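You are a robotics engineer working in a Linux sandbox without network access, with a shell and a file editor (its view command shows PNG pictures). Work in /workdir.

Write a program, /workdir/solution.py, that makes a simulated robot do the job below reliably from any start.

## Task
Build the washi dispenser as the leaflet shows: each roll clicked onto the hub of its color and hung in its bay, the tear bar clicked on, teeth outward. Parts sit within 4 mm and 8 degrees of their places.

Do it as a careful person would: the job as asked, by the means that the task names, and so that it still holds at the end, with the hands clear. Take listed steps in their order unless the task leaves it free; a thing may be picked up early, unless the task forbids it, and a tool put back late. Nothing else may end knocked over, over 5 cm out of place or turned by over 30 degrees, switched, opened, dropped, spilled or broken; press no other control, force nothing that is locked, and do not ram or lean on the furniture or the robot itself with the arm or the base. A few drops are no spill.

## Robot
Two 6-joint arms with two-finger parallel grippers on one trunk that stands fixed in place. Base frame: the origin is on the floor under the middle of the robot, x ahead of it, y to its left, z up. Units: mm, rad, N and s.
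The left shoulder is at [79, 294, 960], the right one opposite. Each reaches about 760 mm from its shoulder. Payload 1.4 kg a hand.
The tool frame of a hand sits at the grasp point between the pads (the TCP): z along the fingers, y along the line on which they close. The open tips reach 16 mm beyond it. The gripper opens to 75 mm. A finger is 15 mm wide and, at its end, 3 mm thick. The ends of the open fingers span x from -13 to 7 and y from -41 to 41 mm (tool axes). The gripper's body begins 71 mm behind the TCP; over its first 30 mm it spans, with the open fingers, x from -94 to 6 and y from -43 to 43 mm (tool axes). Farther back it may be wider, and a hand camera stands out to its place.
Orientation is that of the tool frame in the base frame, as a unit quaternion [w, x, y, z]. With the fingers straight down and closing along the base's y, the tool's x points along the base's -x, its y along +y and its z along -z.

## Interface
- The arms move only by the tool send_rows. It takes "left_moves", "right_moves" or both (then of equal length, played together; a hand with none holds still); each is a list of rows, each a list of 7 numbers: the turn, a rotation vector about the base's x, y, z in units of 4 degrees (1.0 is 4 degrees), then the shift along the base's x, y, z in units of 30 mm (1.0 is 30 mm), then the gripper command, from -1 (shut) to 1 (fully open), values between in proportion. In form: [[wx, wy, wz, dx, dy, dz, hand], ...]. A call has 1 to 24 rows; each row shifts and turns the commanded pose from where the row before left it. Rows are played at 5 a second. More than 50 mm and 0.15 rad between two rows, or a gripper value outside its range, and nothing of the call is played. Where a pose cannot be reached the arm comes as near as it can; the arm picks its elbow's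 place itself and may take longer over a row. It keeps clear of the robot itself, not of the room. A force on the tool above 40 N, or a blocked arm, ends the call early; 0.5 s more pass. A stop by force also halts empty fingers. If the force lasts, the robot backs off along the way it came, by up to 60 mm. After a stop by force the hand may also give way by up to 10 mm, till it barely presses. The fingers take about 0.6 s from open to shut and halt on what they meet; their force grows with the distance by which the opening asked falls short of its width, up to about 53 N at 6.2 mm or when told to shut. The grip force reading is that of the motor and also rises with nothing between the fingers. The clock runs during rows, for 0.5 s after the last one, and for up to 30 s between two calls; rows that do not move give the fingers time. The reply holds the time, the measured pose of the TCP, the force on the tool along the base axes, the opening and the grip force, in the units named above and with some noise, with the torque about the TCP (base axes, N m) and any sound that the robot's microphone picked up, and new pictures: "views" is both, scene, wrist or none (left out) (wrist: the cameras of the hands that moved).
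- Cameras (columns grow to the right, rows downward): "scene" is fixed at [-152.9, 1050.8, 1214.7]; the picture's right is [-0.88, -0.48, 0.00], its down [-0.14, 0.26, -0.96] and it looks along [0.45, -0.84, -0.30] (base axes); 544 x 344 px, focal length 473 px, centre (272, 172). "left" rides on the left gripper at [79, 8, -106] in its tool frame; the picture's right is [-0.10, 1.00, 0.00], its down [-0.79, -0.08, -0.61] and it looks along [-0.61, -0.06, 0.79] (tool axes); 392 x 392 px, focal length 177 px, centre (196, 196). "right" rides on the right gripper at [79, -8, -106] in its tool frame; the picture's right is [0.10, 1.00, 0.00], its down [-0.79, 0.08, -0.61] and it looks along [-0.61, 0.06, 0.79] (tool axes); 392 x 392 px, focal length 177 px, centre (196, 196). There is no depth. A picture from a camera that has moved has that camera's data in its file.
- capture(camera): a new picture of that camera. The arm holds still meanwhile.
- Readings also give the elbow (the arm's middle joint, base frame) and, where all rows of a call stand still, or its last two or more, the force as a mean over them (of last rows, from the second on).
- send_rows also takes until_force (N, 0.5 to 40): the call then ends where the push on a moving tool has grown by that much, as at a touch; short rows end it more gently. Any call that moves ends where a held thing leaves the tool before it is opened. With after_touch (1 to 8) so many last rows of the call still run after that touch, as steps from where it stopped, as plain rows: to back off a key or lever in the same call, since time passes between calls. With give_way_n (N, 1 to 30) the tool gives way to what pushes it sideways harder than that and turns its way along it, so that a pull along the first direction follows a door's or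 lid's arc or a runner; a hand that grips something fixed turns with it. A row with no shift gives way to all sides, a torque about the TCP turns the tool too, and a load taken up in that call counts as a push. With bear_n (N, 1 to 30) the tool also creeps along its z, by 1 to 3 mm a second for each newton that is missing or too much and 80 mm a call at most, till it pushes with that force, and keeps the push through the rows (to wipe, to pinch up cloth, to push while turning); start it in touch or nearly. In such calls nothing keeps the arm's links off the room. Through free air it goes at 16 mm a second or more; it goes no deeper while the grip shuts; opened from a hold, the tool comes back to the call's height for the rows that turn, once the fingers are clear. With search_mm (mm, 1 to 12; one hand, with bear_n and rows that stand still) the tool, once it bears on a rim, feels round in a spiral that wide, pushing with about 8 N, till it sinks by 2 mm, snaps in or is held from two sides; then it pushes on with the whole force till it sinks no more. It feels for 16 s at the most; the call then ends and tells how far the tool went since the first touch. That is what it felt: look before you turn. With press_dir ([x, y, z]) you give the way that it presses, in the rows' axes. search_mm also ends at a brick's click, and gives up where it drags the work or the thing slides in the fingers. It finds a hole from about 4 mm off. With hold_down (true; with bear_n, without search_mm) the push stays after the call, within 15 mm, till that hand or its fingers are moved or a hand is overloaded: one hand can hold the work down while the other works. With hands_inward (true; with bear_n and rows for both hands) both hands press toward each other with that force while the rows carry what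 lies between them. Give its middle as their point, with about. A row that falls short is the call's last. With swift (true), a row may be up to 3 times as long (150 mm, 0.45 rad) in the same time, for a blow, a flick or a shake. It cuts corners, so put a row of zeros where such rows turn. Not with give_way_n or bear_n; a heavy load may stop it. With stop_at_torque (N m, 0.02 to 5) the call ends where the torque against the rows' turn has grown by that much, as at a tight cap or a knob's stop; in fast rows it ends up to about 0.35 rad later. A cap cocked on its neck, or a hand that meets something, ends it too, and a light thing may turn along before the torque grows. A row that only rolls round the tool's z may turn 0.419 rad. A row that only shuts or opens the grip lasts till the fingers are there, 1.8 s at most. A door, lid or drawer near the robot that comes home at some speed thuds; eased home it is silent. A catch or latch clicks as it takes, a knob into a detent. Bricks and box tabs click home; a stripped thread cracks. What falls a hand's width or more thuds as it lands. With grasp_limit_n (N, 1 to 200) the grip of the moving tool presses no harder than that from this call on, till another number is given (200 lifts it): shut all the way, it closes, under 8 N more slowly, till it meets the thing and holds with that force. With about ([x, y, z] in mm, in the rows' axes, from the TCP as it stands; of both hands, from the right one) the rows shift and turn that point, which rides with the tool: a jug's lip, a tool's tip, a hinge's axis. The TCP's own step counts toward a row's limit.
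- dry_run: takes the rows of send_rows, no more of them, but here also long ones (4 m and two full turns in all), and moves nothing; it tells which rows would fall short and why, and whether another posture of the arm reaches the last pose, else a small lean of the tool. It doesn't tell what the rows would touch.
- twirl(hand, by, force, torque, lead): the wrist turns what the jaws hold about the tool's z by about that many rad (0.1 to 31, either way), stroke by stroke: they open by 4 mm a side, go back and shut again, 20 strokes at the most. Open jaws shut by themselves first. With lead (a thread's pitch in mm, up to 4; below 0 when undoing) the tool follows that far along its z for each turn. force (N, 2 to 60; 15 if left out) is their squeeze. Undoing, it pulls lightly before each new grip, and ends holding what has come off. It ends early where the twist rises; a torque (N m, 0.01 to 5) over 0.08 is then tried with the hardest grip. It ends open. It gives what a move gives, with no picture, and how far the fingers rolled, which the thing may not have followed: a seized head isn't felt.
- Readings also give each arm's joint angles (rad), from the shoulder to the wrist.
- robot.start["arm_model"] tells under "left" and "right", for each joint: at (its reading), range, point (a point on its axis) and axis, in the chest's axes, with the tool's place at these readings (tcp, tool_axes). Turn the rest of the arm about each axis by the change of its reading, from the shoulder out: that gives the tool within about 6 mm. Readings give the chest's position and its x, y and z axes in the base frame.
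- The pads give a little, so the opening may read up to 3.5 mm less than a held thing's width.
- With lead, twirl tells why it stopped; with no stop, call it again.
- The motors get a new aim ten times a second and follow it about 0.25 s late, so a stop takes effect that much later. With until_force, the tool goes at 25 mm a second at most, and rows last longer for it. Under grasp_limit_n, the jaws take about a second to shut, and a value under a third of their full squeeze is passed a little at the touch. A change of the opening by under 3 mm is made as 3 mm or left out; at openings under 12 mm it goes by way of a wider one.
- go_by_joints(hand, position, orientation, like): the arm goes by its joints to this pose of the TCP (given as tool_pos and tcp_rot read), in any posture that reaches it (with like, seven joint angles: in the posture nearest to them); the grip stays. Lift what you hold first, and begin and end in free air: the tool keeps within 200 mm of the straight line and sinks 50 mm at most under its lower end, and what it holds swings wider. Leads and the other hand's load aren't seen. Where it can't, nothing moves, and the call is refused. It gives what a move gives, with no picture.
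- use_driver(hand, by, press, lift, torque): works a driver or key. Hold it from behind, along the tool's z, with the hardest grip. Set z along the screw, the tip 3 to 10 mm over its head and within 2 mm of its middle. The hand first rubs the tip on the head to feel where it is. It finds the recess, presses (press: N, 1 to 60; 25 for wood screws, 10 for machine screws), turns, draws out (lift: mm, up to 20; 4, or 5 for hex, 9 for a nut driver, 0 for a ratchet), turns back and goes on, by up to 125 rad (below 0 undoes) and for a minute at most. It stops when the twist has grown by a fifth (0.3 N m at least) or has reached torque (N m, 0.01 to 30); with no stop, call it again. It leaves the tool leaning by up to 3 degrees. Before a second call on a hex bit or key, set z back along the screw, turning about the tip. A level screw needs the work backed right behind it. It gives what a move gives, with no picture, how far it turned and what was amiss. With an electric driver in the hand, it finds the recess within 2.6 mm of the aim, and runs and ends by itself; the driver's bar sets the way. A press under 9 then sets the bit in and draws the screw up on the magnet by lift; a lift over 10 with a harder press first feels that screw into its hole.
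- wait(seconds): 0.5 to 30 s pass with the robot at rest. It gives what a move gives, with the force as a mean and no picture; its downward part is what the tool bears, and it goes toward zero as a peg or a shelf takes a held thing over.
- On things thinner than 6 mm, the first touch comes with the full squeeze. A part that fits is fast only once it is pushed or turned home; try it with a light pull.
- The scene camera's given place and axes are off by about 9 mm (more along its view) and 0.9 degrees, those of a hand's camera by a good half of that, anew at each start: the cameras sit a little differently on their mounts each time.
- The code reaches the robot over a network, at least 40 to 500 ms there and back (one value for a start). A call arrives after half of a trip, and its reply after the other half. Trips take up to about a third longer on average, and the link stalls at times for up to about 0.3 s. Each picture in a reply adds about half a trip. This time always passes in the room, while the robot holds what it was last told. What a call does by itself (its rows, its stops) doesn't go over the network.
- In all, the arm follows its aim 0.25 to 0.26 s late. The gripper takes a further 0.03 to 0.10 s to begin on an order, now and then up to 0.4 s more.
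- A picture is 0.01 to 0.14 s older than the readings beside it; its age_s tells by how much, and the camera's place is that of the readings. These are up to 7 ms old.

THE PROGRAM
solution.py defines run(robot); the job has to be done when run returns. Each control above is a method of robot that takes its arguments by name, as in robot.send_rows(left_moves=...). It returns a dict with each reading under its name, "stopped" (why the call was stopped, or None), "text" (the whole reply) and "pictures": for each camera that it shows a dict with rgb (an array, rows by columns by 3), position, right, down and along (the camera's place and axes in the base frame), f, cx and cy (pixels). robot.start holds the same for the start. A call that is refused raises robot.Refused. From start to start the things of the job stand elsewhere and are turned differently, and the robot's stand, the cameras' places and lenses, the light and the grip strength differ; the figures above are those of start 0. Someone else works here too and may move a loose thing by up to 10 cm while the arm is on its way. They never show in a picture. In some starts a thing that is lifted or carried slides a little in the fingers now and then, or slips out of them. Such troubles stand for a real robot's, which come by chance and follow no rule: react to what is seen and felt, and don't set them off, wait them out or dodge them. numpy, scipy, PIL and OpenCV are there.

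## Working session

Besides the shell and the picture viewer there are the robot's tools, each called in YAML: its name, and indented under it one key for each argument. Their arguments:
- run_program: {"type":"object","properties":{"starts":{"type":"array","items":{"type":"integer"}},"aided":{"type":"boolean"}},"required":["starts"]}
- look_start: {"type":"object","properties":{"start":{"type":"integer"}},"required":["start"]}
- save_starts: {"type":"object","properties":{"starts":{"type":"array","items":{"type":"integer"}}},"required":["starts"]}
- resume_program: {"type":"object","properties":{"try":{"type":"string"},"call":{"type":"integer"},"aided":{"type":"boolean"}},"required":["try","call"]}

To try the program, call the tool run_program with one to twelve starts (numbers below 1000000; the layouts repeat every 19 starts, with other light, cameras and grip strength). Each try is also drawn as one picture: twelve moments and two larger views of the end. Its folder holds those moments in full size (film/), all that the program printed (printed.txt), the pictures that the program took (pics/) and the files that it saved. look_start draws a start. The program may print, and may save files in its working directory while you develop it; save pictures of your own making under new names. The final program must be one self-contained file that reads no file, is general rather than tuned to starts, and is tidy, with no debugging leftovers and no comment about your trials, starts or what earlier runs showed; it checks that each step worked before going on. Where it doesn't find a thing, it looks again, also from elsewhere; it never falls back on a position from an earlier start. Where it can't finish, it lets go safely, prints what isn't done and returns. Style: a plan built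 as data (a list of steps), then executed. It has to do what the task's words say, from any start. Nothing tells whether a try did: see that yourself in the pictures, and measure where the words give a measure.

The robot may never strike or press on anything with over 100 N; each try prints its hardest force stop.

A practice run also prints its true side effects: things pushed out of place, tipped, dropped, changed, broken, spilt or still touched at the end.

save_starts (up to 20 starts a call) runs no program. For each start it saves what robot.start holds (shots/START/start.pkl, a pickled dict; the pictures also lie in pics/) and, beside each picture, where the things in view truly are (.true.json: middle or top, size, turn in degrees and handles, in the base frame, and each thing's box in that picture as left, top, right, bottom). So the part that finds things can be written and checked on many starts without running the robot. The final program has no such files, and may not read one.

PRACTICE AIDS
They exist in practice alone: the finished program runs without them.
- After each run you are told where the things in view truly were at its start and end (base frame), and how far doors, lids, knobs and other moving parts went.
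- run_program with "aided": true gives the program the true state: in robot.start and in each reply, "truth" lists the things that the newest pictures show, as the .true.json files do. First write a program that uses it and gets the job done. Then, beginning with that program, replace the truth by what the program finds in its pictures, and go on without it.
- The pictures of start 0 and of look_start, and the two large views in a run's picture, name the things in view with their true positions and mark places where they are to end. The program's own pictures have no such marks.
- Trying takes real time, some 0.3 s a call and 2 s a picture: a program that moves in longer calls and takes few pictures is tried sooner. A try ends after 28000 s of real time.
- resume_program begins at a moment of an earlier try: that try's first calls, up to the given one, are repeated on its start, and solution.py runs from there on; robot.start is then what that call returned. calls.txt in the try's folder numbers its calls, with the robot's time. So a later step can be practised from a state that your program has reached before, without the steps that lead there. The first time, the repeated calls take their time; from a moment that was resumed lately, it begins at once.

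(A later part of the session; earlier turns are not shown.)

View /workdir/runs/002_start1/pics/000_scene.png

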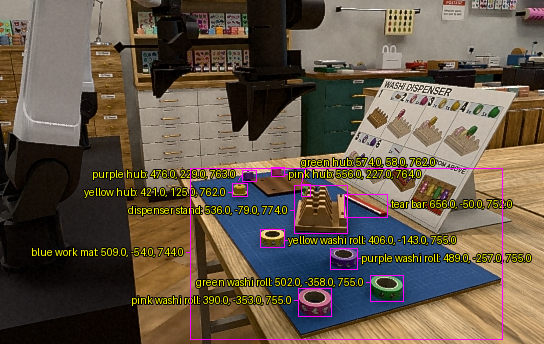

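```bash
cd /workdir; mkdir -p tmp; python3 -c "
import json,pickle
for s in range(19):
    T={}
    for c in ['scene','left','right']:
        for t in json.load(open(f'shots/{s}/pics/000_{c}.true.json'))['things']: T[t['name']]=t
    st=pickle.load(open(f'shots/{s}/start.pkl','rb'))
    print('---',s,'L',st['left_tool_pos'],'R',st['right_tool_pos'],'chest',st['chest position'],'scene',st['pictures']['scene']['position'], st['pictures']['scene']['f'],st['pictures']['left']['f'],st['pictures']['right']['f'])
    for n,t in T.items():
        print('  ',n,t['centre'],t.get('size'),t.get('yaw'),t.get('tilt'),t.get('foot_top_z'))
"
```

```text
--- 0 L [345.2, 191.4, 975.8] R [268.6, -449.2, 1001.1] chest [0.2, 0.0, 959.8] scene [-152.9 1050.8 1214.7] 472.6 177.4 177.4
   dispenser stand [550.0, 53.0, 774.0] [142.0, 100.0, 52.0] 91.0 0 [748.0, 800.0]
   pink hub [378.0, 125.0, 762.0] [37.0, 37.0, 29.0] -67.0 0 [748.0, 777.0]
   yellow hub [455.0, 381.0, 762.0] [37.0, 37.0, 29.0] 1.0 0 [748.0, 777.0]
   green hub [444.0, 125.0, 762.0] [37.0, 37.0, 29.0] -92.0 0 [748.0, 777.0]
   purple hub [376.0, -2.0, 762.0] [37.0, 37.0, 29.0] -79.0 0 [748.0, 777.0]
   pink washi roll [530.0, -245.0, 755.0] [44.0, 44.0, 15.0] 21.0 0 [748.0, 763.0]
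   yellow washi roll [433.0, -251.0, 755.0] [44.0, 44.0, 15.0] -164.0 0 [748.0, 763.0]
   green washi roll [347.0, -120.0, 755.0] [44.0, 44.0, 15.0] 67.0 0 [748.0, 763.0]
   purple washi roll [509.0, -69.0, 755.0] [44.0, 44.0, 15.0] 105.0 0 [748.0, 763.0]
   tear bar [593.0, -150.0, 752.0] [134.0, 18.0, 9.0] -84.0 0 [748.0, 757.0]
   mounting board [450.0, -630.0, 901.0] [150.0, 110.0, 2.0] -90.0 0 [900.0, 902.0]
   hub holder [510.0, 260.0, 752.0] [132.0, 132.0, 9.0] -90.0 0 [748.0, 757.0]
   blue work mat [470.0, 55.0, 744.0] [680.0, 340.0, 8.0] -90.0 0 [740.0, 748.0]
   cats drawer [474.0, -713.0, 770.0] None None None None
   glue tin [650.0, -630.0, 909.0] [72.0, 72.0, 18.0] 180.0 0 [900.0, 918.0]
--- 1 L [273.5, 449.4, 974.6] R [342.7, -195.8, 975.5] chest [0.1, -0.2, 959.9] scene [ 156.7 -803.4 1085.3] 420.2 177.4 177.4
   dispenser stand [536.0, -79.0, 774.0] [142.0, 100.0, 52.0] 63.0 0 [748.0, 800.0]
   pink hub [556.0, 227.0, 764.0] [37.0, 37.0, 29.0] -78.0 22 [742.0, 785.0]
   yellow hub [421.0, 125.0, 762.0] [37.0, 37.0, 29.0] -8.0 0 [748.0, 777.0]
   green hub [574.0, 58.0, 762.0] [37.0, 37.0, 29.0] 109.0 0 [748.0, 777.0]
   purple hub [476.0, 229.0, 763.0] [37.0, 37.0, 29.0] -83.0 18 [743.0, 783.0]
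   pink washi roll [390.0, -353.0, 755.0] [44.0, 44.0, 15.0] 54.0 0 [748.0, 763.0]
   yellow washi roll [406.0, -143.0, 755.0] [44.0, 44.0, 15.0] 144.0 0 [748.0, 763.0]
   green washi roll [502.0, -358.0, 755.0] [44.0, 44.0, 15.0] -51.0 0 [748.0, 763.0]
   purple washi roll [489.0, -257.0, 755.0] [44.0, 44.0, 15.0] -165.0 0 [748.0, 763.0]
   tear bar [656.0, -50.0, 752.0] [134.0, 18.0, 9.0] -84.0 0 [748.0, 757.0]
   blue work mat [509.0, -54.0, 744.0] [680.0, 340.0, 8.0] -88.0 0 [740.0, 748.0]
--- 2 L [254.6, 470.4, 1019.1] R [264.8, -452.3, 975.9] chest [-0.1, 0.0, 959.9] scene [ 341.8 -873.2 1288.5] 472.6 177.4 177.4
   dispenser stand [588.0, 2.0, 774.0] [142.0, 100.0, 52.0] 56.0 0 [748.0, 800.0]
   pink hub [579.0, 290.0, 762.0] [37.0, 37.0, 29.0] -50.0 0 [748.0, 777.0]
   yellow hub [455.0, 128.0, 762.0] [37.0, 37.0, 29.0] -65.0 0 [748.0, 777.0]
   green hub [467.0, 264.0, 762.0] [37.0, 37.0, 29.0] -81.0 0 [748.0, 777.0]
   purple hub [514.0, 137.0, 766.0] [37.0, 37.0, 29.0] -91.0 0 [752.0, 781.0]
   pink washi roll [445.0, -107.0, 755.0] [44.0, 44.0, 15.0] -72.0 0 [748.0, 763.0]
   yellow washi roll [507.0, -138.0, 755.0] [44.0, 44.0, 15.0] 87.0 0 [748.0, 763.0]
   green washi roll [405.0, -242.0, 755.0] [44.0, 44.0, 15.0] 40.0 0 [748.0, 763.0]
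   purple washi roll [400.0, -12.0, 755.0] [44.0, 44.0, 15.0] 168.0 0 [748.0, 763.0]
   tear bar [662.0, -195.0, 752.0] [134.0, 18.0, 9.0] -95.0 0 [748.0, 757.0]
   mounting board [500.0, -680.0, 901.0] [150.0, 110.0, 2.0] -90.0 0 [900.0, 902.0]
--- 3 L [265.3, 64.7, 974.6] R [337.2, -205.2, 974.6] chest [0.2, 0.0, 959.9] scene [  85.5  707.4 1109.6] 471.3 177.4 177.4
   dispenser stand [441.0, -48.0, 774.0] [142.0, 100.0, 52.0] -90.0 0 [748.0, 800.0]
   pink hub [355.0, 159.0, 762.0] [37.0, 37.0, 29.0] -83.0 0 [748.0, 777.0]
   yellow hub [325.0, -80.0, 762.0] [37.0, 37.0, 29.0] -123.0 0 [748.0, 777.0]
   green hub [409.0, 62.0, 762.0] [37.0, 37.0, 29.0] 5.0 0 [748.0, 777.0]
   purple hub [397.0, 237.0, 763.0] [37.0, 37.0, 29.0] 31.0 18 [741.0, 784.0]
   pink washi roll [420.0, -372.0, 755.0] [44.0, 44.0, 15.0] 111.0 0 [748.0, 763.0]
   yellow washi roll [307.0, -201.0, 755.0] [44.0, 44.0, 15.0] -47.0 0 [748.0, 763.0]
   green washi roll [318.0, -268.0, 755.0] [44.0, 44.0, 15.0] 0.0 0 [748.0, 763.0]
   purple washi roll [492.0, -223.0, 755.0] [44.0, 44.0, 15.0] -11.0 0 [748.0, 763.0]
   tear bar [558.0, -58.0, 752.0] [134.0, 18.0, 9.0] 84.0 0 [748.0, 757.0]
   blue work mat [411.0, -48.0, 744.0] [680.0, 340.0, 8.0] -90.0 0 [740.0, 748.0]
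   hub holder [453.0, 157.0, 752.0] [132.0, 132.0, 9.0] -90.0 0 [748.0, 757.0]
   washi dispenser leaflet [712.0, -180.0, 873.0] [420.0, 193.0, 265.0] -93.0 0 [740.0, 1005.0]
--- 4 L [270.1, 44.1, 975.7] R [341.2, -198.7, 975.7] chest [0.0, -0.2, 960.0] scene [ -112.8 -1166.3  1115. ] 472.6 177.4 177.4
   dispenser stand [448.0, -65.0, 774.0] [142.0, 100.0, 52.0] 90.0 0 [748.0, 800.0]
   pink hub [473.0, 267.0, 762.0] [37.0, 37.0, 29.0] -158.0 0 [748.0, 777.0]
   yellow hub [291.0, -84.0, 762.0] [37.0, 37.0, 29.0] -94.0 0 [748.0, 777.0]
   green hub [374.0, 46.0, 762.0] [37.0, 37.0, 29.0] 28.0 0 [748.0, 777.0]
   purple hub [306.0, 109.0, 762.0] [37.0, 37.0, 29.0] -117.0 0 [748.0, 777.0]
   pink washi roll [424.0, -379.0, 755.0] [44.0, 44.0, 15.0] -34.0 0 [748.0, 763.0]
   yellow washi roll [351.0, -128.0, 755.0] [44.0, 44.0, 15.0] -171.0 0 [748.0, 763.0]
   green washi roll [281.0, -374.0, 755.0] [44.0, 44.0, 15.0] 168.0 0 [748.0, 763.0]
   purple washi roll [362.0, -226.0, 755.0] [44.0, 44.0, 15.0] 0.0 0 [748.0, 763.0]
   tear bar [549.0, -174.0, 752.0] [134.0, 18.0, 9.0] 96.0 0 [748.0, 757.0]
   blue work mat [407.0, -54.0, 744.0] [680.0, 340.0, 8.0] -89.0 0 [740.0, 748.0]
   hub holder [444.0, 152.0, 752.0] [132.0, 132.0, 9.0] -89.0 0 [748.0, 757.0]
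   washi dispenser leaflet [716.0, -142.0, 873.0] [420.0, 193.0, 265.0] -90.0 0 [740.0, 1005.0]
--- 5 L [314.6, 111.2, 975.6] R [294.8, -156.0, 975.6] chest [0.0, 0.0, 959.9] scene [ 219.4  777.4 1244.1] 464.1 177.4 177.4
   dispenser stand [430.0, -15.0, 774.0] [142.0, 100.0, 52.0] -87.0 0 [748.0, 800.0]
   pink hub [446.0, 143.0, 763.0] [37.0, 37.0, 29.0] -10.0 19 [742.0, 783.0]
   yellow hub [372.0, 177.0, 763.0] [37.0, 37.0, 29.0] 22.0 18 [742.0, 783.0]
   green hub [361.0, 337.0, 762.0] [37.0, 37.0, 29.0] 164.0 0 [748.0, 777.0]
   purple hub [349.0, 238.0, 762.0] [37.0, 37.0, 29.0] 119.0 0 [748.0, 777.0]
   pink washi roll [336.0, -21.0, 755.0] [44.0, 44.0, 15.0] -93.0 0 [748.0, 763.0]
   yellow washi roll [341.0, -208.0, 755.0] [44.0, 44.0, 15.0] -110.0 0 [748.0, 763.0]
   green washi roll [306.0, -114.0, 755.0] [44.0, 44.0, 15.0] -55.0 0 [748.0, 763.0]
   purple washi roll [435.0, -263.0, 755.0] [44.0, 44.0, 15.0] 114.0 0 [748.0, 763.0]
   tear bar [520.0, -94.0, 752.0] [134.0, 18.0, 9.0] 86.0 0 [748.0, 757.0]
   blue work mat [412.0, 17.0, 744.0] [680.0, 340.0, 8.0] -91.0 0 [740.0, 748.0]
   hub holder [454.0, 221.0, 752.0] [132.0, 132.0, 9.0] -91.0 0 [748.0, 757.0]
   washi dispenser leaflet [732.0, 85.0, 873.0] [420.0, 193.0, 265.0] -86.0 0 [740.0, 1005.0]
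--- 6 L [270.7, 38.8, 975.5] R [199.6, -518.6, 974.9] chest [0.1, 0.1, 960.0] scene [ 158.6  629.5 1109.6] 454.1 177.4 177.4
   dispenser stand [425.0, -120.0, 774.0] [142.0, 100.0, 52.0] -81.0 0 [748.0, 800.0]
   pink hub [477.0, 162.0, 762.0] [37.0, 37.0, 29.0] 114.0 0 [748.0, 777.0]
   yellow hub [408.0, 159.0, 762.0] [37.0, 37.0, 29.0] 4.0 0 [748.0, 777.0]
   green hub [331.0, 88.0, 762.0] [37.0, 37.0, 29.0] 178.0 0 [748.0, 777.0]
   purple hub [374.0, 26.0, 763.0] [37.0, 37.0, 29.0] -153.0 18 [741.0, 784.0]
   pink washi roll [322.0, -248.0, 755.0] [44.0, 44.0, 15.0] 151.0 0 [748.0, 763.0]
   yellow washi roll [361.0, -454.0, 755.0] [44.0, 44.0, 15.0] 12.0 0 [748.0, 763.0]
   green washi roll [298.0, -459.0, 755.0] [44.0, 44.0, 15.0] 180.0 0 [748.0, 763.0]
   purple washi roll [408.0, -286.0, 755.0] [44.0, 44.0, 15.0] 41.0 0 [748.0, 763.0]
   tear bar [522.0, -361.0, 752.0] [134.0, 18.0, 9.0] 88.0 0 [748.0, 757.0]
   hub holder [454.0, 46.0, 752.0] [132.0, 132.0, 9.0] -90.0 0 [748.0, 757.0]
   blue work mat [413.0, -159.0, 744.0] [680.0, 340.0, 8.0] -90.0 0 [740.0, 748.0]
   mounting board [400.0, -830.0, 901.0] [150.0, 110.0, 2.0] -90.0 0 [900.0, 902.0]
--- 7 L [306.1, 250.0, 1007.2] R [266.5, -64.2, 974.6] chest [0.1, -0.1, 960.1] scene [ 163.  -722.1 1258.9] 410.8 177.4 177.4
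   dispenser stand [450.0, 5.0, 774.0] [142.0, 100.0, 52.0] -90.0 0 [748.0, 800.0]
   pink hub [365.0, -42.0, 762.0] [37.0, 37.0, 29.0] -74.0 0 [748.0, 777.0]
   yellow hub [367.0, 230.0, 762.0] [37.0, 37.0, 29.0] -36.0 0 [748.0, 777.0]
   green hub [506.0, 112.0, 762.0] [37.0, 37.0, 29.0] -160.0 0 [748.0, 777.0]
   purple hub [445.0, 325.0, 762.0] [37.0, 37.0, 29.0] -163.0 0 [748.0, 777.0]
   pink washi roll [389.0, -289.0, 755.0] [44.0, 44.0, 15.0] 126.0 0 [748.0, 763.0]
   yellow washi roll [337.0, -121.0, 755.0] [44.0, 44.0, 15.0] 57.0 0 [748.0, 763.0]
   green washi roll [318.0, -252.0, 755.0] [44.0, 44.0, 15.0] -107.0 0 [748.0, 763.0]
   purple washi roll [321.0, 83.0, 755.0] [44.0, 44.0, 15.0] 95.0 0 [748.0, 763.0]
   tear bar [542.0, -3.0, 752.0] [134.0, 18.0, 9.0] 80.0 0 [748.0, 757.0]
   blue work mat [420.0, 5.0, 744.0] [680.0, 340.0, 8.0] -90.0 0 [740.0, 748.0]
   hub holder [460.0, 210.0, 752.0] [132.0, 132.0, 9.0] -90.0 0 [748.0, 757.0]
--- 8 L [310.5, 125.6, 975.5] R [297.3, -152.4, 995.7] chest [0.2, -0.0, 960.0] scene [ 125.8  714.1 1162.8] 472.6 177.4 177.4
   dispenser stand [519.0, -79.0, 774.0] [142.0, 100.0, 52.0] 76.0 0 [748.0, 800.0]
   pink hub [419.0, 132.0, 763.0] [37.0, 37.0, 29.0] -2.0 19 [743.0, 783.0]
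   yellow hub [378.0, 204.0, 762.0] [37.0, 37.0, 29.0] -134.0 0 [748.0, 777.0]
   green hub [450.0, 268.0, 762.0] [37.0, 37.0, 29.0] -171.0 0 [748.0, 777.0]
   purple hub [340.0, 80.0, 762.0] [37.0, 37.0, 29.0] 31.0 0 [748.0, 777.0]
   pink washi roll [364.0, -243.0, 755.0] [44.0, 44.0, 15.0] -14.0 0 [748.0, 763.0]
   yellow washi roll [383.0, -81.0, 755.0] [44.0, 44.0, 15.0] 65.0 0 [748.0, 763.0]
   green washi roll [350.0, -362.0, 755.0] [44.0, 44.0, 15.0] 71.0 0 [748.0, 763.0]
   purple washi roll [490.0, -254.0, 755.0] [44.0, 44.0, 15.0] -88.0 0 [748.0, 763.0]
   tear bar [589.0, -256.0, 752.0] [134.0, 18.0, 9.0] -83.0 0 [748.0, 757.0]
   hub holder [496.0, 152.0, 752.0] [132.0, 132.0, 9.0] -89.0 0 [748.0, 757.0]
   blue work mat [461.0, -53.0, 744.0] [680.0, 340.0, 8.0] -89.0 0 [740.0, 748.0]
--- 9 L [308.7, 126.1, 1005.6] R [312.3, -120.8, 975.6] chest [-0.0, 0.0, 960.1] scene [  30.2  765.5 1217.3] 472.6 177.4 177.4
   dispenser stand [435.0, -33.0, 774.0] [142.0, 100.0, 52.0] 115.0 0 [748.0, 800.0]
   pink hub [334.0, 187.0, 762.0] [37.0, 37.0, 29.0] -135.0 0 [748.0, 777.0]
   yellow hub [505.0, 337.0, 762.0] [37.0, 37.0, 29.0] 149.0 0 [748.0, 777.0]
   green hub [393.0, 323.0, 762.0] [37.0, 37.0, 29.0] 147.0 0 [748.0, 777.0]
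   purple hub [309.0, 71.0, 762.0] [37.0, 37.0, 29.0] -25.0 0 [748.0, 777.0]
   pink washi roll [444.0, -303.0, 755.0] [44.0, 44.0, 15.0] -112.0 0 [748.0, 763.0]
   yellow washi roll [293.0, -181.0, 755.0] [44.0, 44.0, 15.0] -147.0 0 [748.0, 763.0]
   green washi roll [285.0, -248.0, 755.0] [44.0, 44.0, 15.0] -94.0 0 [748.0, 763.0]
   purple washi roll [317.0, -96.0, 755.0] [44.0, 44.0, 15.0] -154.0 0 [748.0, 763.0]
   tear bar [553.0, -142.0, 752.0] [134.0, 18.0, 9.0] -89.0 0 [748.0, 757.0]
   blue work mat [407.0, 3.0, 744.0] [680.0, 340.0, 8.0] -89.0 0 [740.0, 748.0]
   hub holder [445.0, 209.0, 752.0] [132.0, 132.0, 9.0] -89.0 0 [748.0, 757.0]
   washi dispenser leaflet [728.0, -19.0, 873.0] [420.0, 193.0, 265.0] -84.0 0 [740.0, 1005.0]
--- 10 L [297.8, 149.8, 975.6] R [272.1, -441.9, 1016.2] chest [-0.1, -0.0, 959.7] scene [  29.5 1161.  1202.2] 472.6 177.4 177.4
   dispenser stand [526.0, 32.0, 774.0] [142.0, 100.0, 52.0] -155.0 0 [748.0, 800.0]
   pink hub [388.0, 366.0, 762.0] [37.0, 37.0, 29.0] 45.0 0 [748.0, 777.0]
   yellow hub [354.0, 213.0, 762.0] [37.0, 37.0, 29.0] 42.0 0 [748.0, 777.0]
   green hub [529.0, 377.0, 762.0] [37.0, 37.0, 29.0] 140.0 0 [748.0, 777.0]
   purple hub [339.0, 90.0, 762.0] [37.0, 37.0, 29.0] 136.0 0 [748.0, 777.0]
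   pink washi roll [490.0, -211.0, 755.0] [44.0, 44.0, 15.0] -89.0 0 [748.0, 763.0]
   yellow washi roll [334.0, -164.0, 755.0] [44.0, 44.0, 15.0] 57.0 0 [748.0, 763.0]
   green washi roll [428.0, -278.0, 755.0] [44.0, 44.0, 15.0] 140.0 0 [748.0, 763.0]
   purple washi roll [326.0, 6.0, 755.0] [44.0, 44.0, 15.0] 152.0 0 [748.0, 763.0]
   tear bar [602.0, -144.0, 752.0] [134.0, 18.0, 9.0] 90.0 0 [748.0, 757.0]
   mounting board [450.0, -630.0, 901.0] [150.0, 110.0, 2.0] -90.0 0 [900.0, 902.0]
   blue work mat [455.0, 49.0, 744.0] [680.0, 340.0, 8.0] -89.0 0 [740.0, 748.0]
   hub holder [491.0, 254.0, 752.0] [132.0, 132.0, 9.0] -89.0 0 [748.0, 757.0]
   cats drawer [474.0, -713.0, 770.0] None None None None
   glue tin [650.0, -630.0, 909.0] [72.0, 72.0, 18.0] 180.0 0 [900.0, 918.0]
--- 11 L [306.7, 132.7, 975.4] R [318.3, -103.3, 975.6] chest [0.0, 0.0, 960.0] scene [ 217.5 -725.8 1158.4] 450.4 177.4 177.4
   dispenser stand [423.0, 72.0, 774.0] [142.0, 100.0, 52.0] -167.0 0 [748.0, 800.0]
   pink hub [465.0, 362.0, 762.0] [37.0, 37.0, 29.0] 98.0 0 [748.0, 777.0]
   yellow hub [346.0, 178.0, 762.0] [37.0, 37.0, 29.0] 66.0 0 [748.0, 777.0]
   green hub [383.0, 354.0, 762.0] [37.0, 37.0, 29.0] 90.0 0 [748.0, 777.0]
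   purple hub [553.0, 163.0, 762.0] [37.0, 37.0, 29.0] 129.0 0 [748.0, 777.0]
   pink washi roll [553.0, -205.0, 755.0] [44.0, 44.0, 15.0] -62.0 0 [748.0, 763.0]
   yellow washi roll [329.0, -93.0, 755.0] [44.0, 44.0, 15.0] -21.0 0 [748.0, 763.0]
   green washi roll [341.0, -261.0, 755.0] [44.0, 44.0, 15.0] 173.0 0 [748.0, 763.0]
   purple washi roll [424.0, -182.0, 755.0] [44.0, 44.0, 15.0] -64.0 0 [748.0, 763.0]
   tear bar [589.0, -86.0, 752.0] [134.0, 18.0, 9.0] 99.0 0 [748.0, 757.0]
   blue work mat [454.0, 46.0, 744.0] [680.0, 340.0, 8.0] -91.0 0 [740.0, 748.0]
   hub holder [499.0, 250.0, 752.0] [132.0, 132.0, 9.0] -91.0 0 [748.0, 757.0]
--- 12 L [273.1, -20.3, 975.6] R [292.9, -264.3, 1000.6] chest [0.1, -0.0, 960.1] scene [ 281.9  711.  1049.6] 459.7 177.4 177.4
   dispenser stand [429.0, -91.0, 774.0] [142.0, 100.0, 52.0] 88.0 0 [748.0, 800.0]
   pink hub [450.0, 40.0, 762.0] [37.0, 37.0, 29.0] 5.0 0 [748.0, 777.0]
   yellow hub [323.0, 63.0, 762.0] [37.0, 37.0, 29.0] 6.0 0 [748.0, 777.0]
   green hub [353.0, 198.0, 762.0] [37.0, 37.0, 29.0] -97.0 0 [748.0, 777.0]
   purple hub [277.0, -123.0, 762.0] [37.0, 37.0, 29.0] 60.0 0 [748.0, 777.0]
   pink washi roll [318.0, -347.0, 755.0] [44.0, 44.0, 15.0] -92.0 0 [748.0, 763.0]
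   yellow washi roll [293.0, -272.0, 755.0] [44.0, 44.0, 15.0] 126.0 0 [748.0, 763.0]
   green washi roll [296.0, -190.0, 755.0] [44.0, 44.0, 15.0] -160.0 0 [748.0, 763.0]
   purple washi roll [386.0, -393.0, 755.0] [44.0, 44.0, 15.0] 140.0 0 [748.0, 763.0]
   tear bar [536.0, -191.0, 752.0] [134.0, 18.0, 9.0] -110.0 0 [748.0, 757.0]
   blue work mat [410.0, -69.0, 744.0] [680.0, 340.0, 8.0] -89.0 0 [740.0, 748.0]
   hub holder [448.0, 136.0, 752.0] [132.0, 132.0, 9.0] -89.0 0 [748.0, 757.0]
--- 13 L [320.6, 94.6, 974.8] R [230.3, -498.4, 973.5] chest [-0.1, -0.1, 960.0] scene [ 184.7  705.1 1100.8] 472.6 177.4 177.4
   dispenser stand [439.0, -82.0, 774.0] [142.0, 100.0, 52.0] -90.0 0 [748.0, 800.0]
   pink hub [280.0, -88.0, 762.0] [37.0, 37.0, 29.0] 89.0 0 [748.0, 777.0]
   yellow hub [313.0, 181.0, 762.0] [37.0, 37.0, 29.0] -74.0 0 [748.0, 777.0]
   green hub [336.0, -20.0, 762.0] [37.0, 37.0, 29.0] -14.0 0 [748.0, 777.0]
   purple hub [482.0, 211.0, 762.0] [37.0, 37.0, 29.0] 121.0 0 [748.0, 777.0]
   pink washi roll [421.0, -341.0, 755.0] [44.0, 44.0, 15.0] 40.0 0 [748.0, 763.0]
   yellow washi roll [484.0, -416.0, 755.0] [44.0, 44.0, 15.0] -143.0 0 [748.0, 763.0]
   green washi roll [337.0, -165.0, 755.0] [44.0, 44.0, 15.0] 17.0 0 [748.0, 763.0]
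   purple washi roll [397.0, -265.0, 755.0] [44.0, 44.0, 15.0] -31.0 0 [748.0, 763.0]
   tear bar [533.0, -287.0, 752.0] [134.0, 18.0, 9.0] -84.0 0 [748.0, 757.0]
   hub holder [450.0, 123.0, 752.0] [132.0, 132.0, 9.0] -90.0 0 [748.0, 757.0]
   blue work mat [409.0, -82.0, 744.0] [680.0, 340.0, 8.0] -90.0 0 [740.0, 748.0]
   mounting board [400.0, -780.0, 901.0] [150.0, 110.0, 2.0] -90.0 0 [900.0, 902.0]
--- 14 L [274.2, 0.9, 975.7] R [297.3, -259.5, 975.5] chest [0.0, 0.1, 960.1] scene [ 300.4  631.9 1059. ] 462.7 177.4 177.4
   dispenser stand [432.0, -151.0, 774.0] [142.0, 100.0, 52.0] 173.0 0 [748.0, 800.0]
   pink hub [342.0, 18.0, 762.0] [37.0, 37.0, 29.0] 54.0 0 [748.0, 777.0]
   yellow hub [475.0, 116.0, 762.0] [37.0, 37.0, 29.0] 95.0 0 [748.0, 777.0]
   green hub [360.0, 101.0, 762.0] [37.0, 37.0, 29.0] 20.0 0 [748.0, 777.0]
   purple hub [303.0, -52.0, 762.0] [37.0, 37.0, 29.0] 97.0 0 [748.0, 777.0]
   pink washi roll [452.0, -433.0, 755.0] [44.0, 44.0, 15.0] 143.0 0 [748.0, 763.0]
   yellow washi roll [300.0, -239.0, 755.0] [44.0, 44.0, 15.0] 116.0 0 [748.0, 763.0]
   green washi roll [356.0, -351.0, 755.0] [44.0, 44.0, 15.0] -105.0 0 [748.0, 763.0]
   purple washi roll [374.0, -468.0, 755.0] [44.0, 44.0, 15.0] 133.0 0 [748.0, 763.0]
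   tear bar [554.0, -332.0, 752.0] [134.0, 18.0, 9.0] -89.0 0 [748.0, 757.0]
   blue work mat [406.0, -182.0, 744.0] [680.0, 340.0, 8.0] -91.0 0 [740.0, 748.0]
   hub holder [449.0, 23.0, 752.0] [132.0, 132.0, 9.0] -91.0 0 [748.0, 757.0]
--- 15 L [290.9, 415.9, 976.4] R [287.0, -170.2, 1032.2] chest [-0.1, -0.0, 960.0] scene [ -195.5 -1107.3  1166.4] 472.6 177.4 177.4
   dispenser stand [503.0, -121.0, 774.0] [142.0, 100.0, 52.0] -88.0 0 [748.0, 800.0]
   pink hub [392.0, 37.0, 762.0] [37.0, 37.0, 29.0] -25.0 0 [748.0, 777.0]
   yellow hub [499.0, 181.0, 763.0] [37.0, 37.0, 29.0] -120.0 21 [741.0, 786.0]
   green hub [378.0, -69.0, 762.0] [37.0, 37.0, 29.0] -65.0 0 [748.0, 777.0]
   purple hub [394.0, 122.0, 762.0] [37.0, 37.0, 29.0] -169.0 0 [748.0, 777.0]
   pink washi roll [337.0, -134.0, 755.0] [44.0, 44.0, 15.0] 11.0 0 [748.0, 763.0]
   yellow washi roll [537.0, -425.0, 755.0] [44.0, 44.0, 15.0] -41.0 0 [748.0, 763.0]
   green washi roll [356.0, -284.0, 755.0] [44.0, 44.0, 15.0] -41.0 0 [748.0, 763.0]
   purple washi roll [510.0, -275.0, 755.0] [44.0, 44.0, 15.0] 120.0 0 [748.0, 763.0]
   tear bar [584.0, -305.0, 752.0] [134.0, 18.0, 9.0] -84.0 0 [748.0, 757.0]
   blue work mat [460.0, -100.0, 744.0] [680.0, 340.0, 8.0] -90.0 0 [740.0, 748.0]
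   hub holder [500.0, 105.0, 752.0] [132.0, 132.0, 9.0] -90.0 0 [748.0, 757.0]
--- 16 L [286.3, 423.6, 1000.6] R [320.5, -229.7, 975.7] chest [-0.0, -0.0, 960.0] scene [ -141.4 -1015.9  1429.4] 472.6 177.4 177.4
   dispenser stand [461.0, -106.0, 774.0] [142.0, 100.0, 52.0] 1.0 0 [748.0, 800.0]
   pink hub [363.0, 155.0, 762.0] [37.0, 37.0, 29.0] 14.0 0 [748.0, 777.0]
   yellow hub [503.0, 275.0, 762.0] [37.0, 37.0, 29.0] -83.0 0 [748.0, 777.0]
   green hub [434.0, 26.0, 762.0] [37.0, 37.0, 29.0] 12.0 0 [748.0, 777.0]
   purple hub [328.0, -105.0, 762.0] [37.0, 37.0, 29.0] -157.0 0 [748.0, 777.0]
   pink washi roll [321.0, -175.0, 755.0] [44.0, 44.0, 15.0] -3.0 0 [748.0, 763.0]
   yellow washi roll [315.0, -5.0, 755.0] [44.0, 44.0, 15.0] -49.0 0 [748.0, 763.0]
   green washi roll [384.0, -266.0, 755.0] [44.0, 44.0, 15.0] 160.0 0 [748.0, 763.0]
   purple washi roll [325.0, -379.0, 755.0] [44.0, 44.0, 15.0] 155.0 0 [748.0, 763.0]
   tear bar [543.0, -259.0, 752.0] [134.0, 18.0, 9.0] -108.0 0 [748.0, 757.0]
   blue work mat [420.0, -45.0, 744.0] [680.0, 340.0, 8.0] -90.0 0 [740.0, 748.0]
   hub holder [460.0, 160.0, 752.0] [132.0, 132.0, 9.0] -90.0 0 [748.0, 757.0]
--- 17 L [294.6, 156.8, 975.8] R [275.1, -440.8, 1020.4] chest [0.2, 0.1, 960.0] scene [  -4.1  718.2 1227.8] 472.6 177.4 177.4
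   dispenser stand [347.0, -25.0, 774.0] [142.0, 100.0, 52.0] 121.0 0 [748.0, 800.0]
   pink hub [511.0, -35.0, 762.0] [37.0, 37.0, 29.0] 120.0 0 [748.0, 777.0]
   yellow hub [380.0, 263.0, 763.0] [37.0, 37.0, 29.0] -130.0 18 [741.0, 784.0]
   green hub [460.0, 330.0, 762.0] [37.0, 37.0, 29.0] 178.0 0 [748.0, 777.0]
   purple hub [318.0, 132.0, 762.0] [37.0, 37.0, 29.0] -33.0 0 [748.0, 777.0]
   pink washi roll [382.0, -256.0, 755.0] [44.0, 44.0, 15.0] -172.0 0 [748.0, 763.0]
   yellow washi roll [489.0, 73.0, 755.0] [44.0, 44.0, 15.0] 41.0 0 [748.0, 763.0]
   green washi roll [292.0, -275.0, 755.0] [44.0, 44.0, 15.0] 55.0 0 [748.0, 763.0]
   purple washi roll [461.0, -185.0, 755.0] [44.0, 44.0, 15.0] -103.0 0 [748.0, 763.0]
   tear bar [543.0, -200.0, 752.0] [134.0, 18.0, 9.0] -84.0 0 [748.0, 757.0]
   hub holder [460.0, 210.0, 752.0] [132.0, 132.0, 9.0] -90.0 0 [748.0, 757.0]
   mounting board [400.0, -680.0, 901.0] [150.0, 110.0, 2.0] -90.0 0 [900.0, 902.0]
   blue work mat [420.0, 5.0, 744.0] [680.0, 340.0, 8.0] -90.0 0 [740.0, 748.0]
   glue tin [600.0, -680.0, 909.0] [72.0, 72.0, 18.0] 180.0 0 [900.0, 918.0]
   cats drawer [424.0, -763.0, 770.0] None None None None
--- 18 L [361.3, 227.2, 975.8] R [293.5, -408.2, 972.4] chest [0.1, -0.0, 959.9] scene [ 115.3  805.8 1156.1] 472.6 177.4 177.4
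   dispenser stand [461.0, 59.0, 774.0] [142.0, 100.0, 52.0] 12.0 0 [748.0, 800.0]
   pink hub [490.0, 172.0, 766.0] [37.0, 37.0, 29.0] -91.0 0 [752.0, 781.0]
   yellow hub [341.0, 194.0, 762.0] [37.0, 37.0, 29.0] 29.0 0 [748.0, 777.0]
   green hub [505.0, 318.0, 762.0] [37.0, 37.0, 29.0] -124.0 0 [748.0, 777.0]
   purple hub [412.0, 290.0, 763.0] [37.0, 37.0, 29.0] -77.0 20 [742.0, 784.0]
   pink washi roll [463.0, -184.0, 755.0] [44.0, 44.0, 15.0] 16.0 0 [748.0, 763.0]
   yellow washi roll [278.0, 64.0, 755.0] [44.0, 44.0, 15.0] 174.0 0 [748.0, 763.0]
   green washi roll [402.0, -322.0, 755.0] [44.0, 44.0, 15.0] -175.0 0 [748.0, 763.0]
   purple washi roll [419.0, -65.0, 755.0] [44.0, 44.0, 15.0] -147.0 0 [748.0, 763.0]
   tear bar [556.0, -162.0, 752.0] [134.0, 18.0, 9.0] 84.0 0 [748.0, 757.0]
   hub holder [451.0, 213.0, 752.0] [132.0, 132.0, 9.0] -91.0 0 [748.0, 757.0]
   mounting board [400.0, -680.0, 901.0] [150.0, 110.0, 2.0] -90.0 0 [900.0, 902.0]
   blue work mat [408.0, 8.0, 744.0] [680.0, 340.0, 8.0] -91.0 0 [740.0, 748.0]
   glue tin [600.0, -680.0, 909.0] [72.0, 72.0, 18.0] 180.0 0 [900.0, 918.0]
   cats drawer [424.0, -763.0, 770.0] None None None None
```

```bash
cd /workdir; python3 -c "
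import pickle,cv2,numpy as np
for g in range(4):
    ims=[]
    for s in range(g*6,g*6+6):
        if s<19:
            im=pickle.load(open(f'shots/{s}/start.pkl','rb'))['pictures']['scene']['rgb'][:,:,::-1].copy()
            cv2.putText(im,str(s),(5,25),0,1,(0,255,255),2)
        else: im=np.zeros((344,544,3),np.uint8)
        ims.append(im)
    cv2.imwrite(f'tmp/m{g}.png',np.vstack([np.hstack(ims[:3]),np.hstack(ims[3:])]))
"
```

```text
(no output)
```

View /workdir/tmp/m0.png

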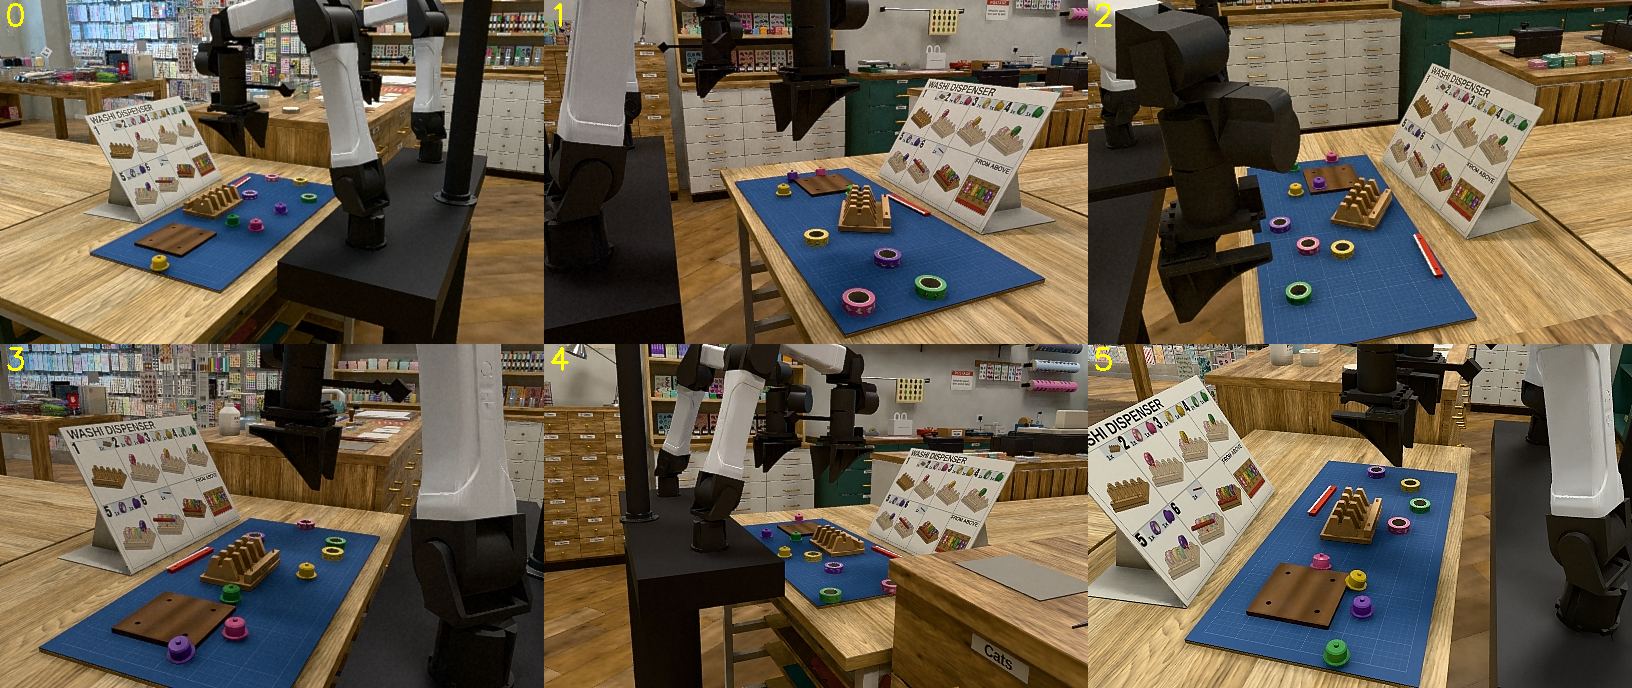

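```bash
cd /workdir; python3 -c "
import pickle,cv2,numpy as np
def im(s,c='scene'): return pickle.load(open(f'shots/{s}/start.pkl','rb'))['pictures'][c]['rgb'][:,:,::-1].copy()
a=im(5)[20:330,0:380]
cv2.imwrite('tmp/a.png',cv2.resize(a,None,fx=4,fy=4,interpolation=cv2.INTER_CUBIC))
"
```

```text
(no output)
```

View /workdir/tmp/a.png

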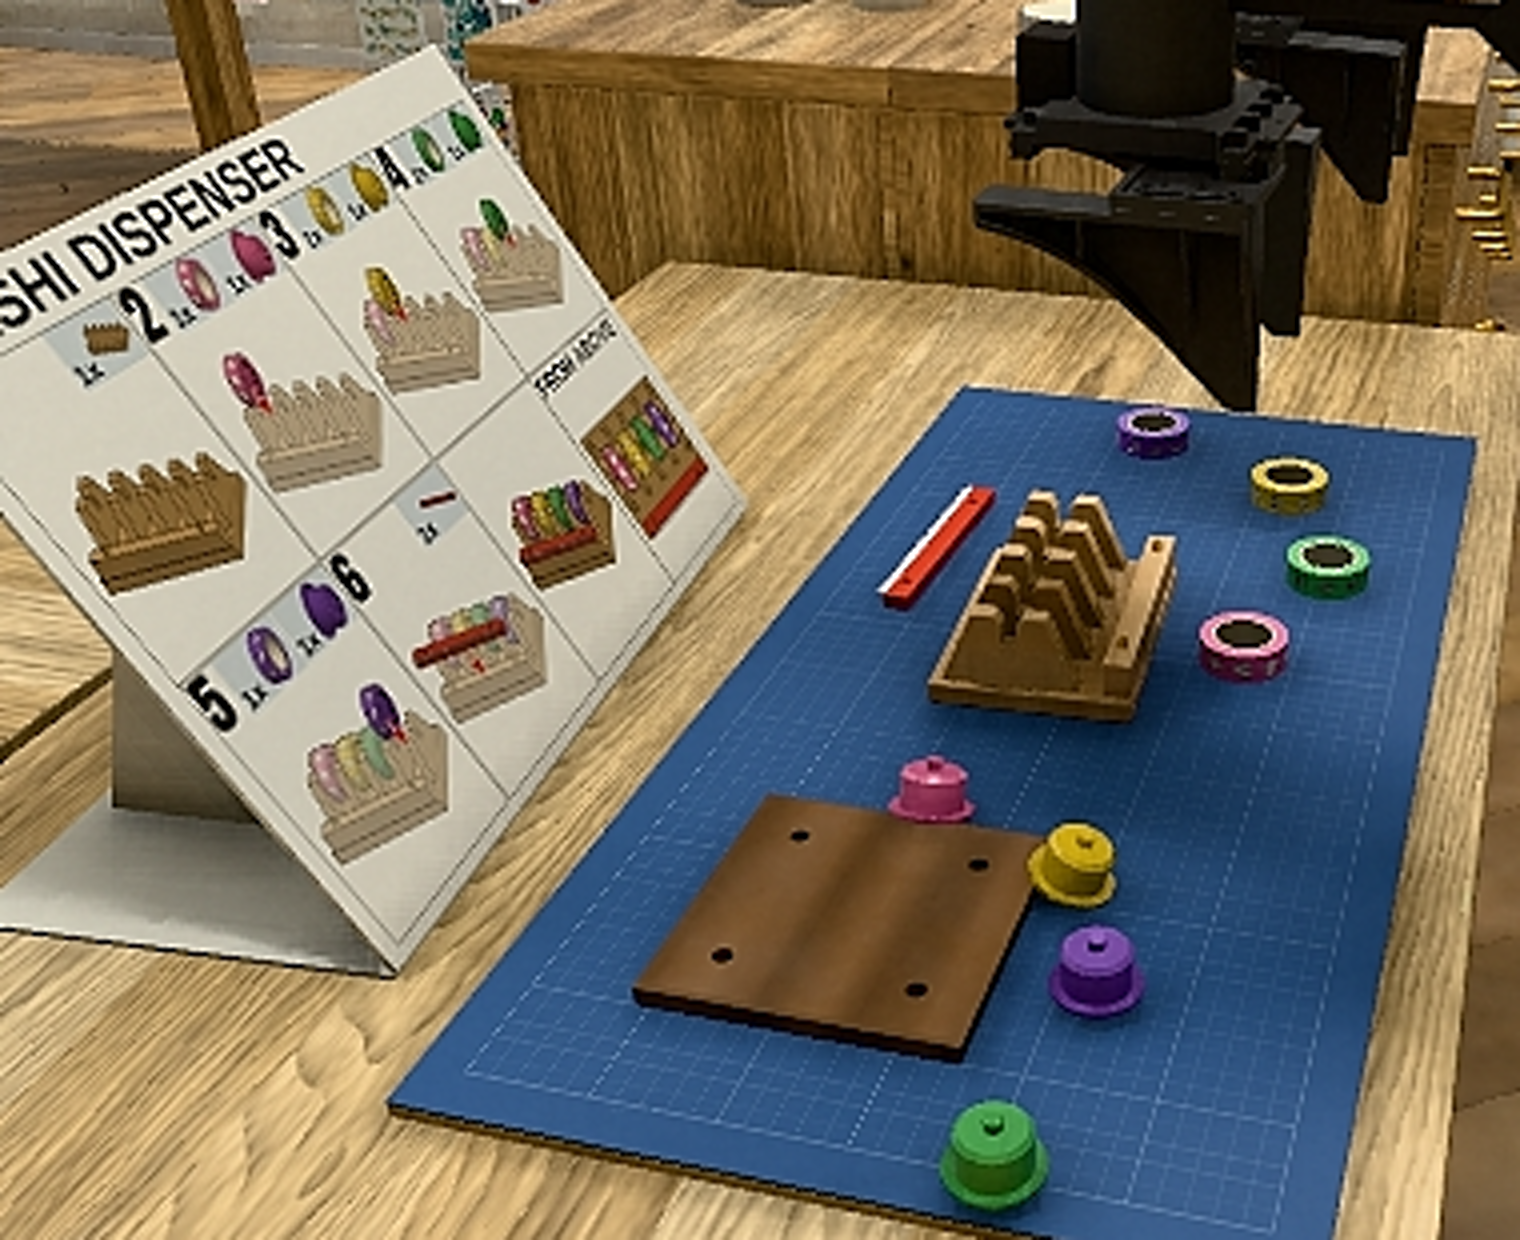

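View /workdir/tmp/m1.png

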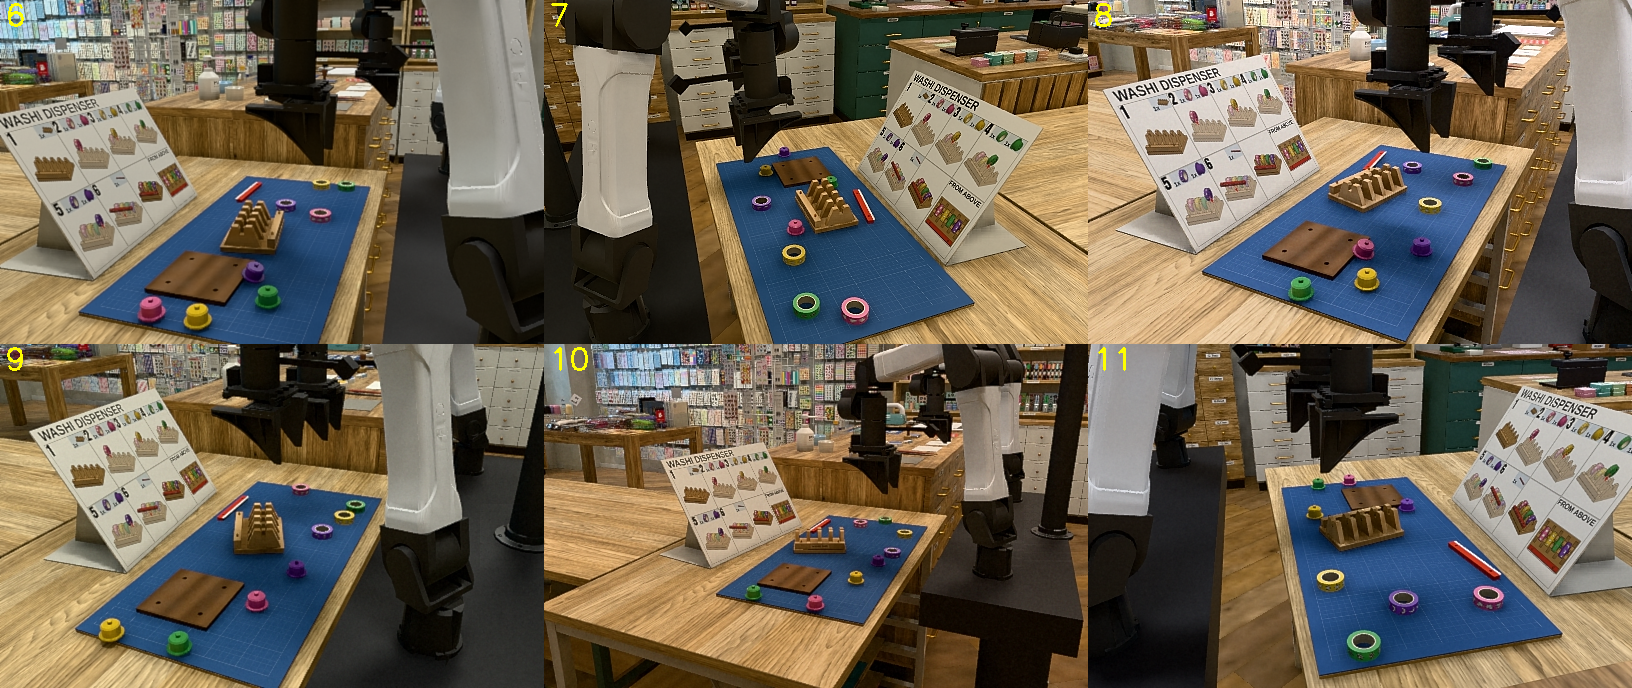

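View /workdir/tmp/m2.png

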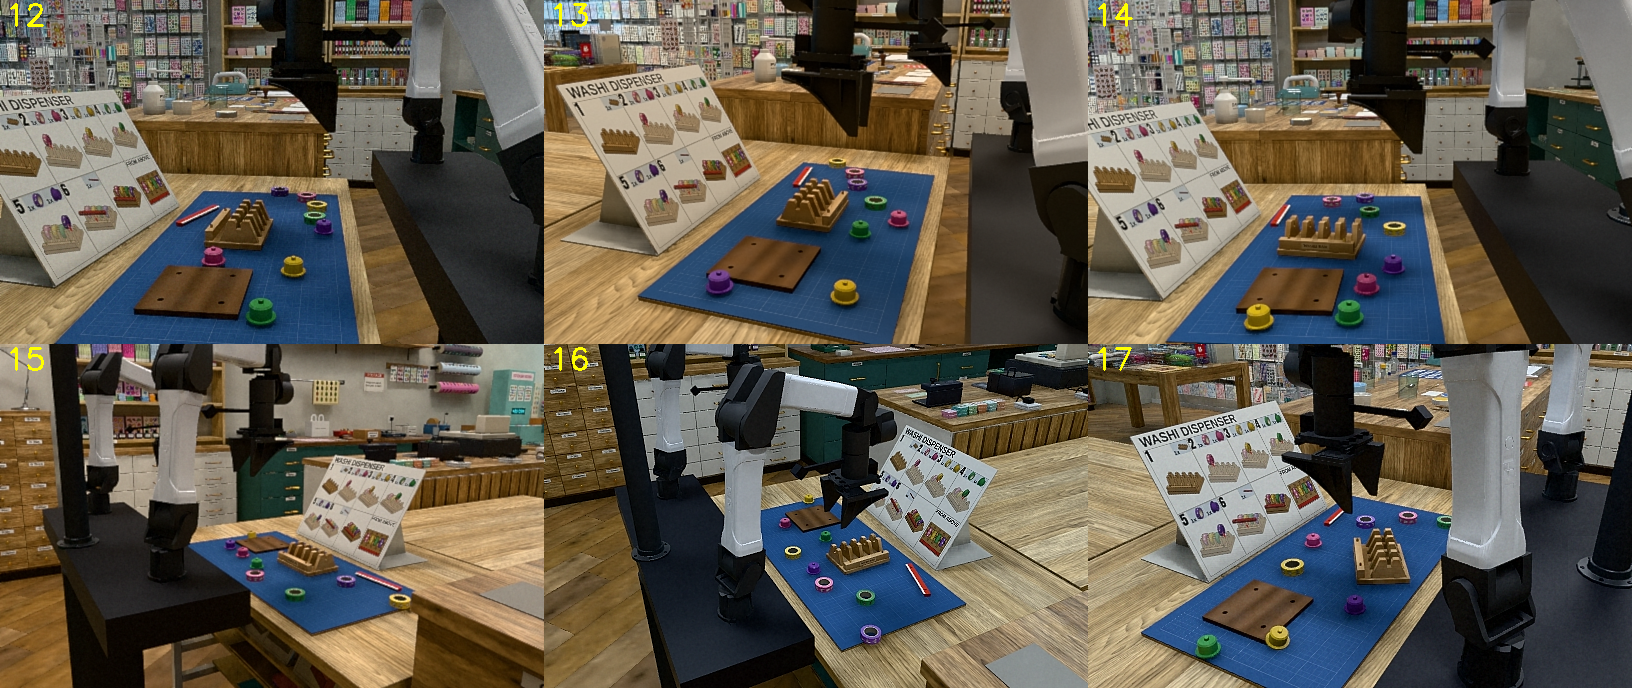

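```bash
mkdir -p /workdir/dev; cd /workdir; cat > dev/base0.py <<'EOF'
import numpy as np, pickle, os, time
from scipy.spatial.transform import Rotation as Rot
def q2R(q): return Rot.from_quat([q[1],q[2],q[3],q[0]]).as_matrix()
def R2q(R):
    q=Rot.from_matrix(R).as_quat(); return [q[3],q[0],q[1],q[2]]
def rv(v): return Rot.from_rotvec(v).as_matrix()
DOWN=np.diag([-1.,1,-1])
def orient(yaw=0,tilt=0,side=0):
    # tilt>0: fingers point away from the camera side
    return rv([0,0,np.radians(yaw)])@rv([0,-np.radians(tilt),0])@rv([np.radians(side),0,0])@DOWN
class X:
    def __init__(s,robot):
        s.r=robot; s.last=robot.start; s.log=[('start',robot.start)]
        s.cmd={h:[np.array(robot.start[h+'_tool_pos'],float),q2R(robot.start[h+'_tcp_rot'])] for h in('left','right')}
        s.g={'left':1.,'right':1.}
        s.truth={t['name']:t for t in robot.start.get('truth',[])} if isinstance(robot.start.get('truth'),list) else robot.start.get('truth')
    def pose(s,h): return np.array(s.last[h+'_tool_pos'],float),q2R(s.last[h+'_tcp_rot'])
    def rec(s,tag,r):
        s.last=r; s.log.append((tag,r)); return r
    def move(s,h,p,R=None,g=None,step=30,rstep=0.12,hold=2,views='none',tag='move',**kw):
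        p0,R0=s.cmd[h]
        if R is None: R=R0
        if g is not None: s.g[h]=g
        p=np.array(p,float)
        w=Rot.from_matrix(R@R0.T).as_rotvec(); d=p-p0
        n=max(1,int(np.ceil(max(np.linalg.norm(d)/step,np.linalg.norm(w)/rstep))))
        rows=[list(w/n/np.radians(4))+list(d/n/30)+[s.g[h]]]*n+[[0]*6+[s.g[h]]]*hold
        while rows:
            c,rows=rows[:24],rows[24:]
            r=s.r.send_rows(**{h+'_moves':[[float(x) for x in q] for q in c]},views='none' if rows else views,**kw)
            s.rec(tag,r)
            if r['stopped']:
                print('STOP',r['stopped']); s.cmd[h]=list(s.pose(h)); return r
        s.cmd[h]=[p,R]
        return r
    def show(s,h,tag=''):
        p,R=s.pose(h); c,Rc=s.cmd[h]
        print(tag,h,'pos',p,'err',np.round(p-c,1),'rot err',np.round(np.degrees(Rot.from_matrix(R@Rc.T).as_rotvec()),1),'F',s.last[h+'_wrist_force'],'w',s.last[h+'_width'],'q',s.last[h+'_joint angles'])
    def save(s): pickle.dump(s.log,open('log.pkl','wb'))
EOF
cat > dev/e1.py <<'EOF'
def run(robot):
    print(os.getcwd(), os.listdir('.'))
    print(robot.start['truth'])
    x=X(robot)
    def look(h,target,yaw,tilt,dist,tag):
        R=orient(yaw,tilt)
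        along=R@np.array([-0.61,0,0.79]); cam=np.array(target)-along*dist
        p=cam-R@np.array([79,0,-106.])
        r=x.move(h,p,R,views='wrist',tag=tag); x.show(h,tag)
        return r
    try:
        r=look('left',[430,-15,775],-30,-30,260,'stand top')
        print(r['text'])
        look('left',[430,-15,790],-45,0,190,'stand')
        look('left',[430,-15,790],0,0,190,'stand')
        look('left',[430,-15,790],-90,0,190,'stand')
        look('left',[430,-15,790],-90,-30,200,'stand')
        look('left',[420,180,775],0,0,180,'hubs')
        look('left',[372,177,775],0,15,180,'hubs')
        look('left',[454,221,760],0,-30,180,'holder')
        x.move('left',[500,150,950],orient(0,0))
        x.move('left',[560,150,900],orient(0,0),views='wrist',tag='leaflet'); x.show('left')
        x.move('left',[560,0,900],orient(0,0),views='wrist',tag='leaflet'); x.show('left')
        x.move('left',[350,250,950],orient(0,0))
        look('right',[520,-94,757],0,-20,200,'bar')
        look('right',[520,-130,757],60,0,180,'bar')
        look('right',[341,-208,763],0,0,165,'roll')
        look('right',[430,-15,790],90,0,190,'stand')
    finally:
        x.save()
EOF
cat dev/base0.py dev/e1.py > solution.py
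```

```text
(no output)
```

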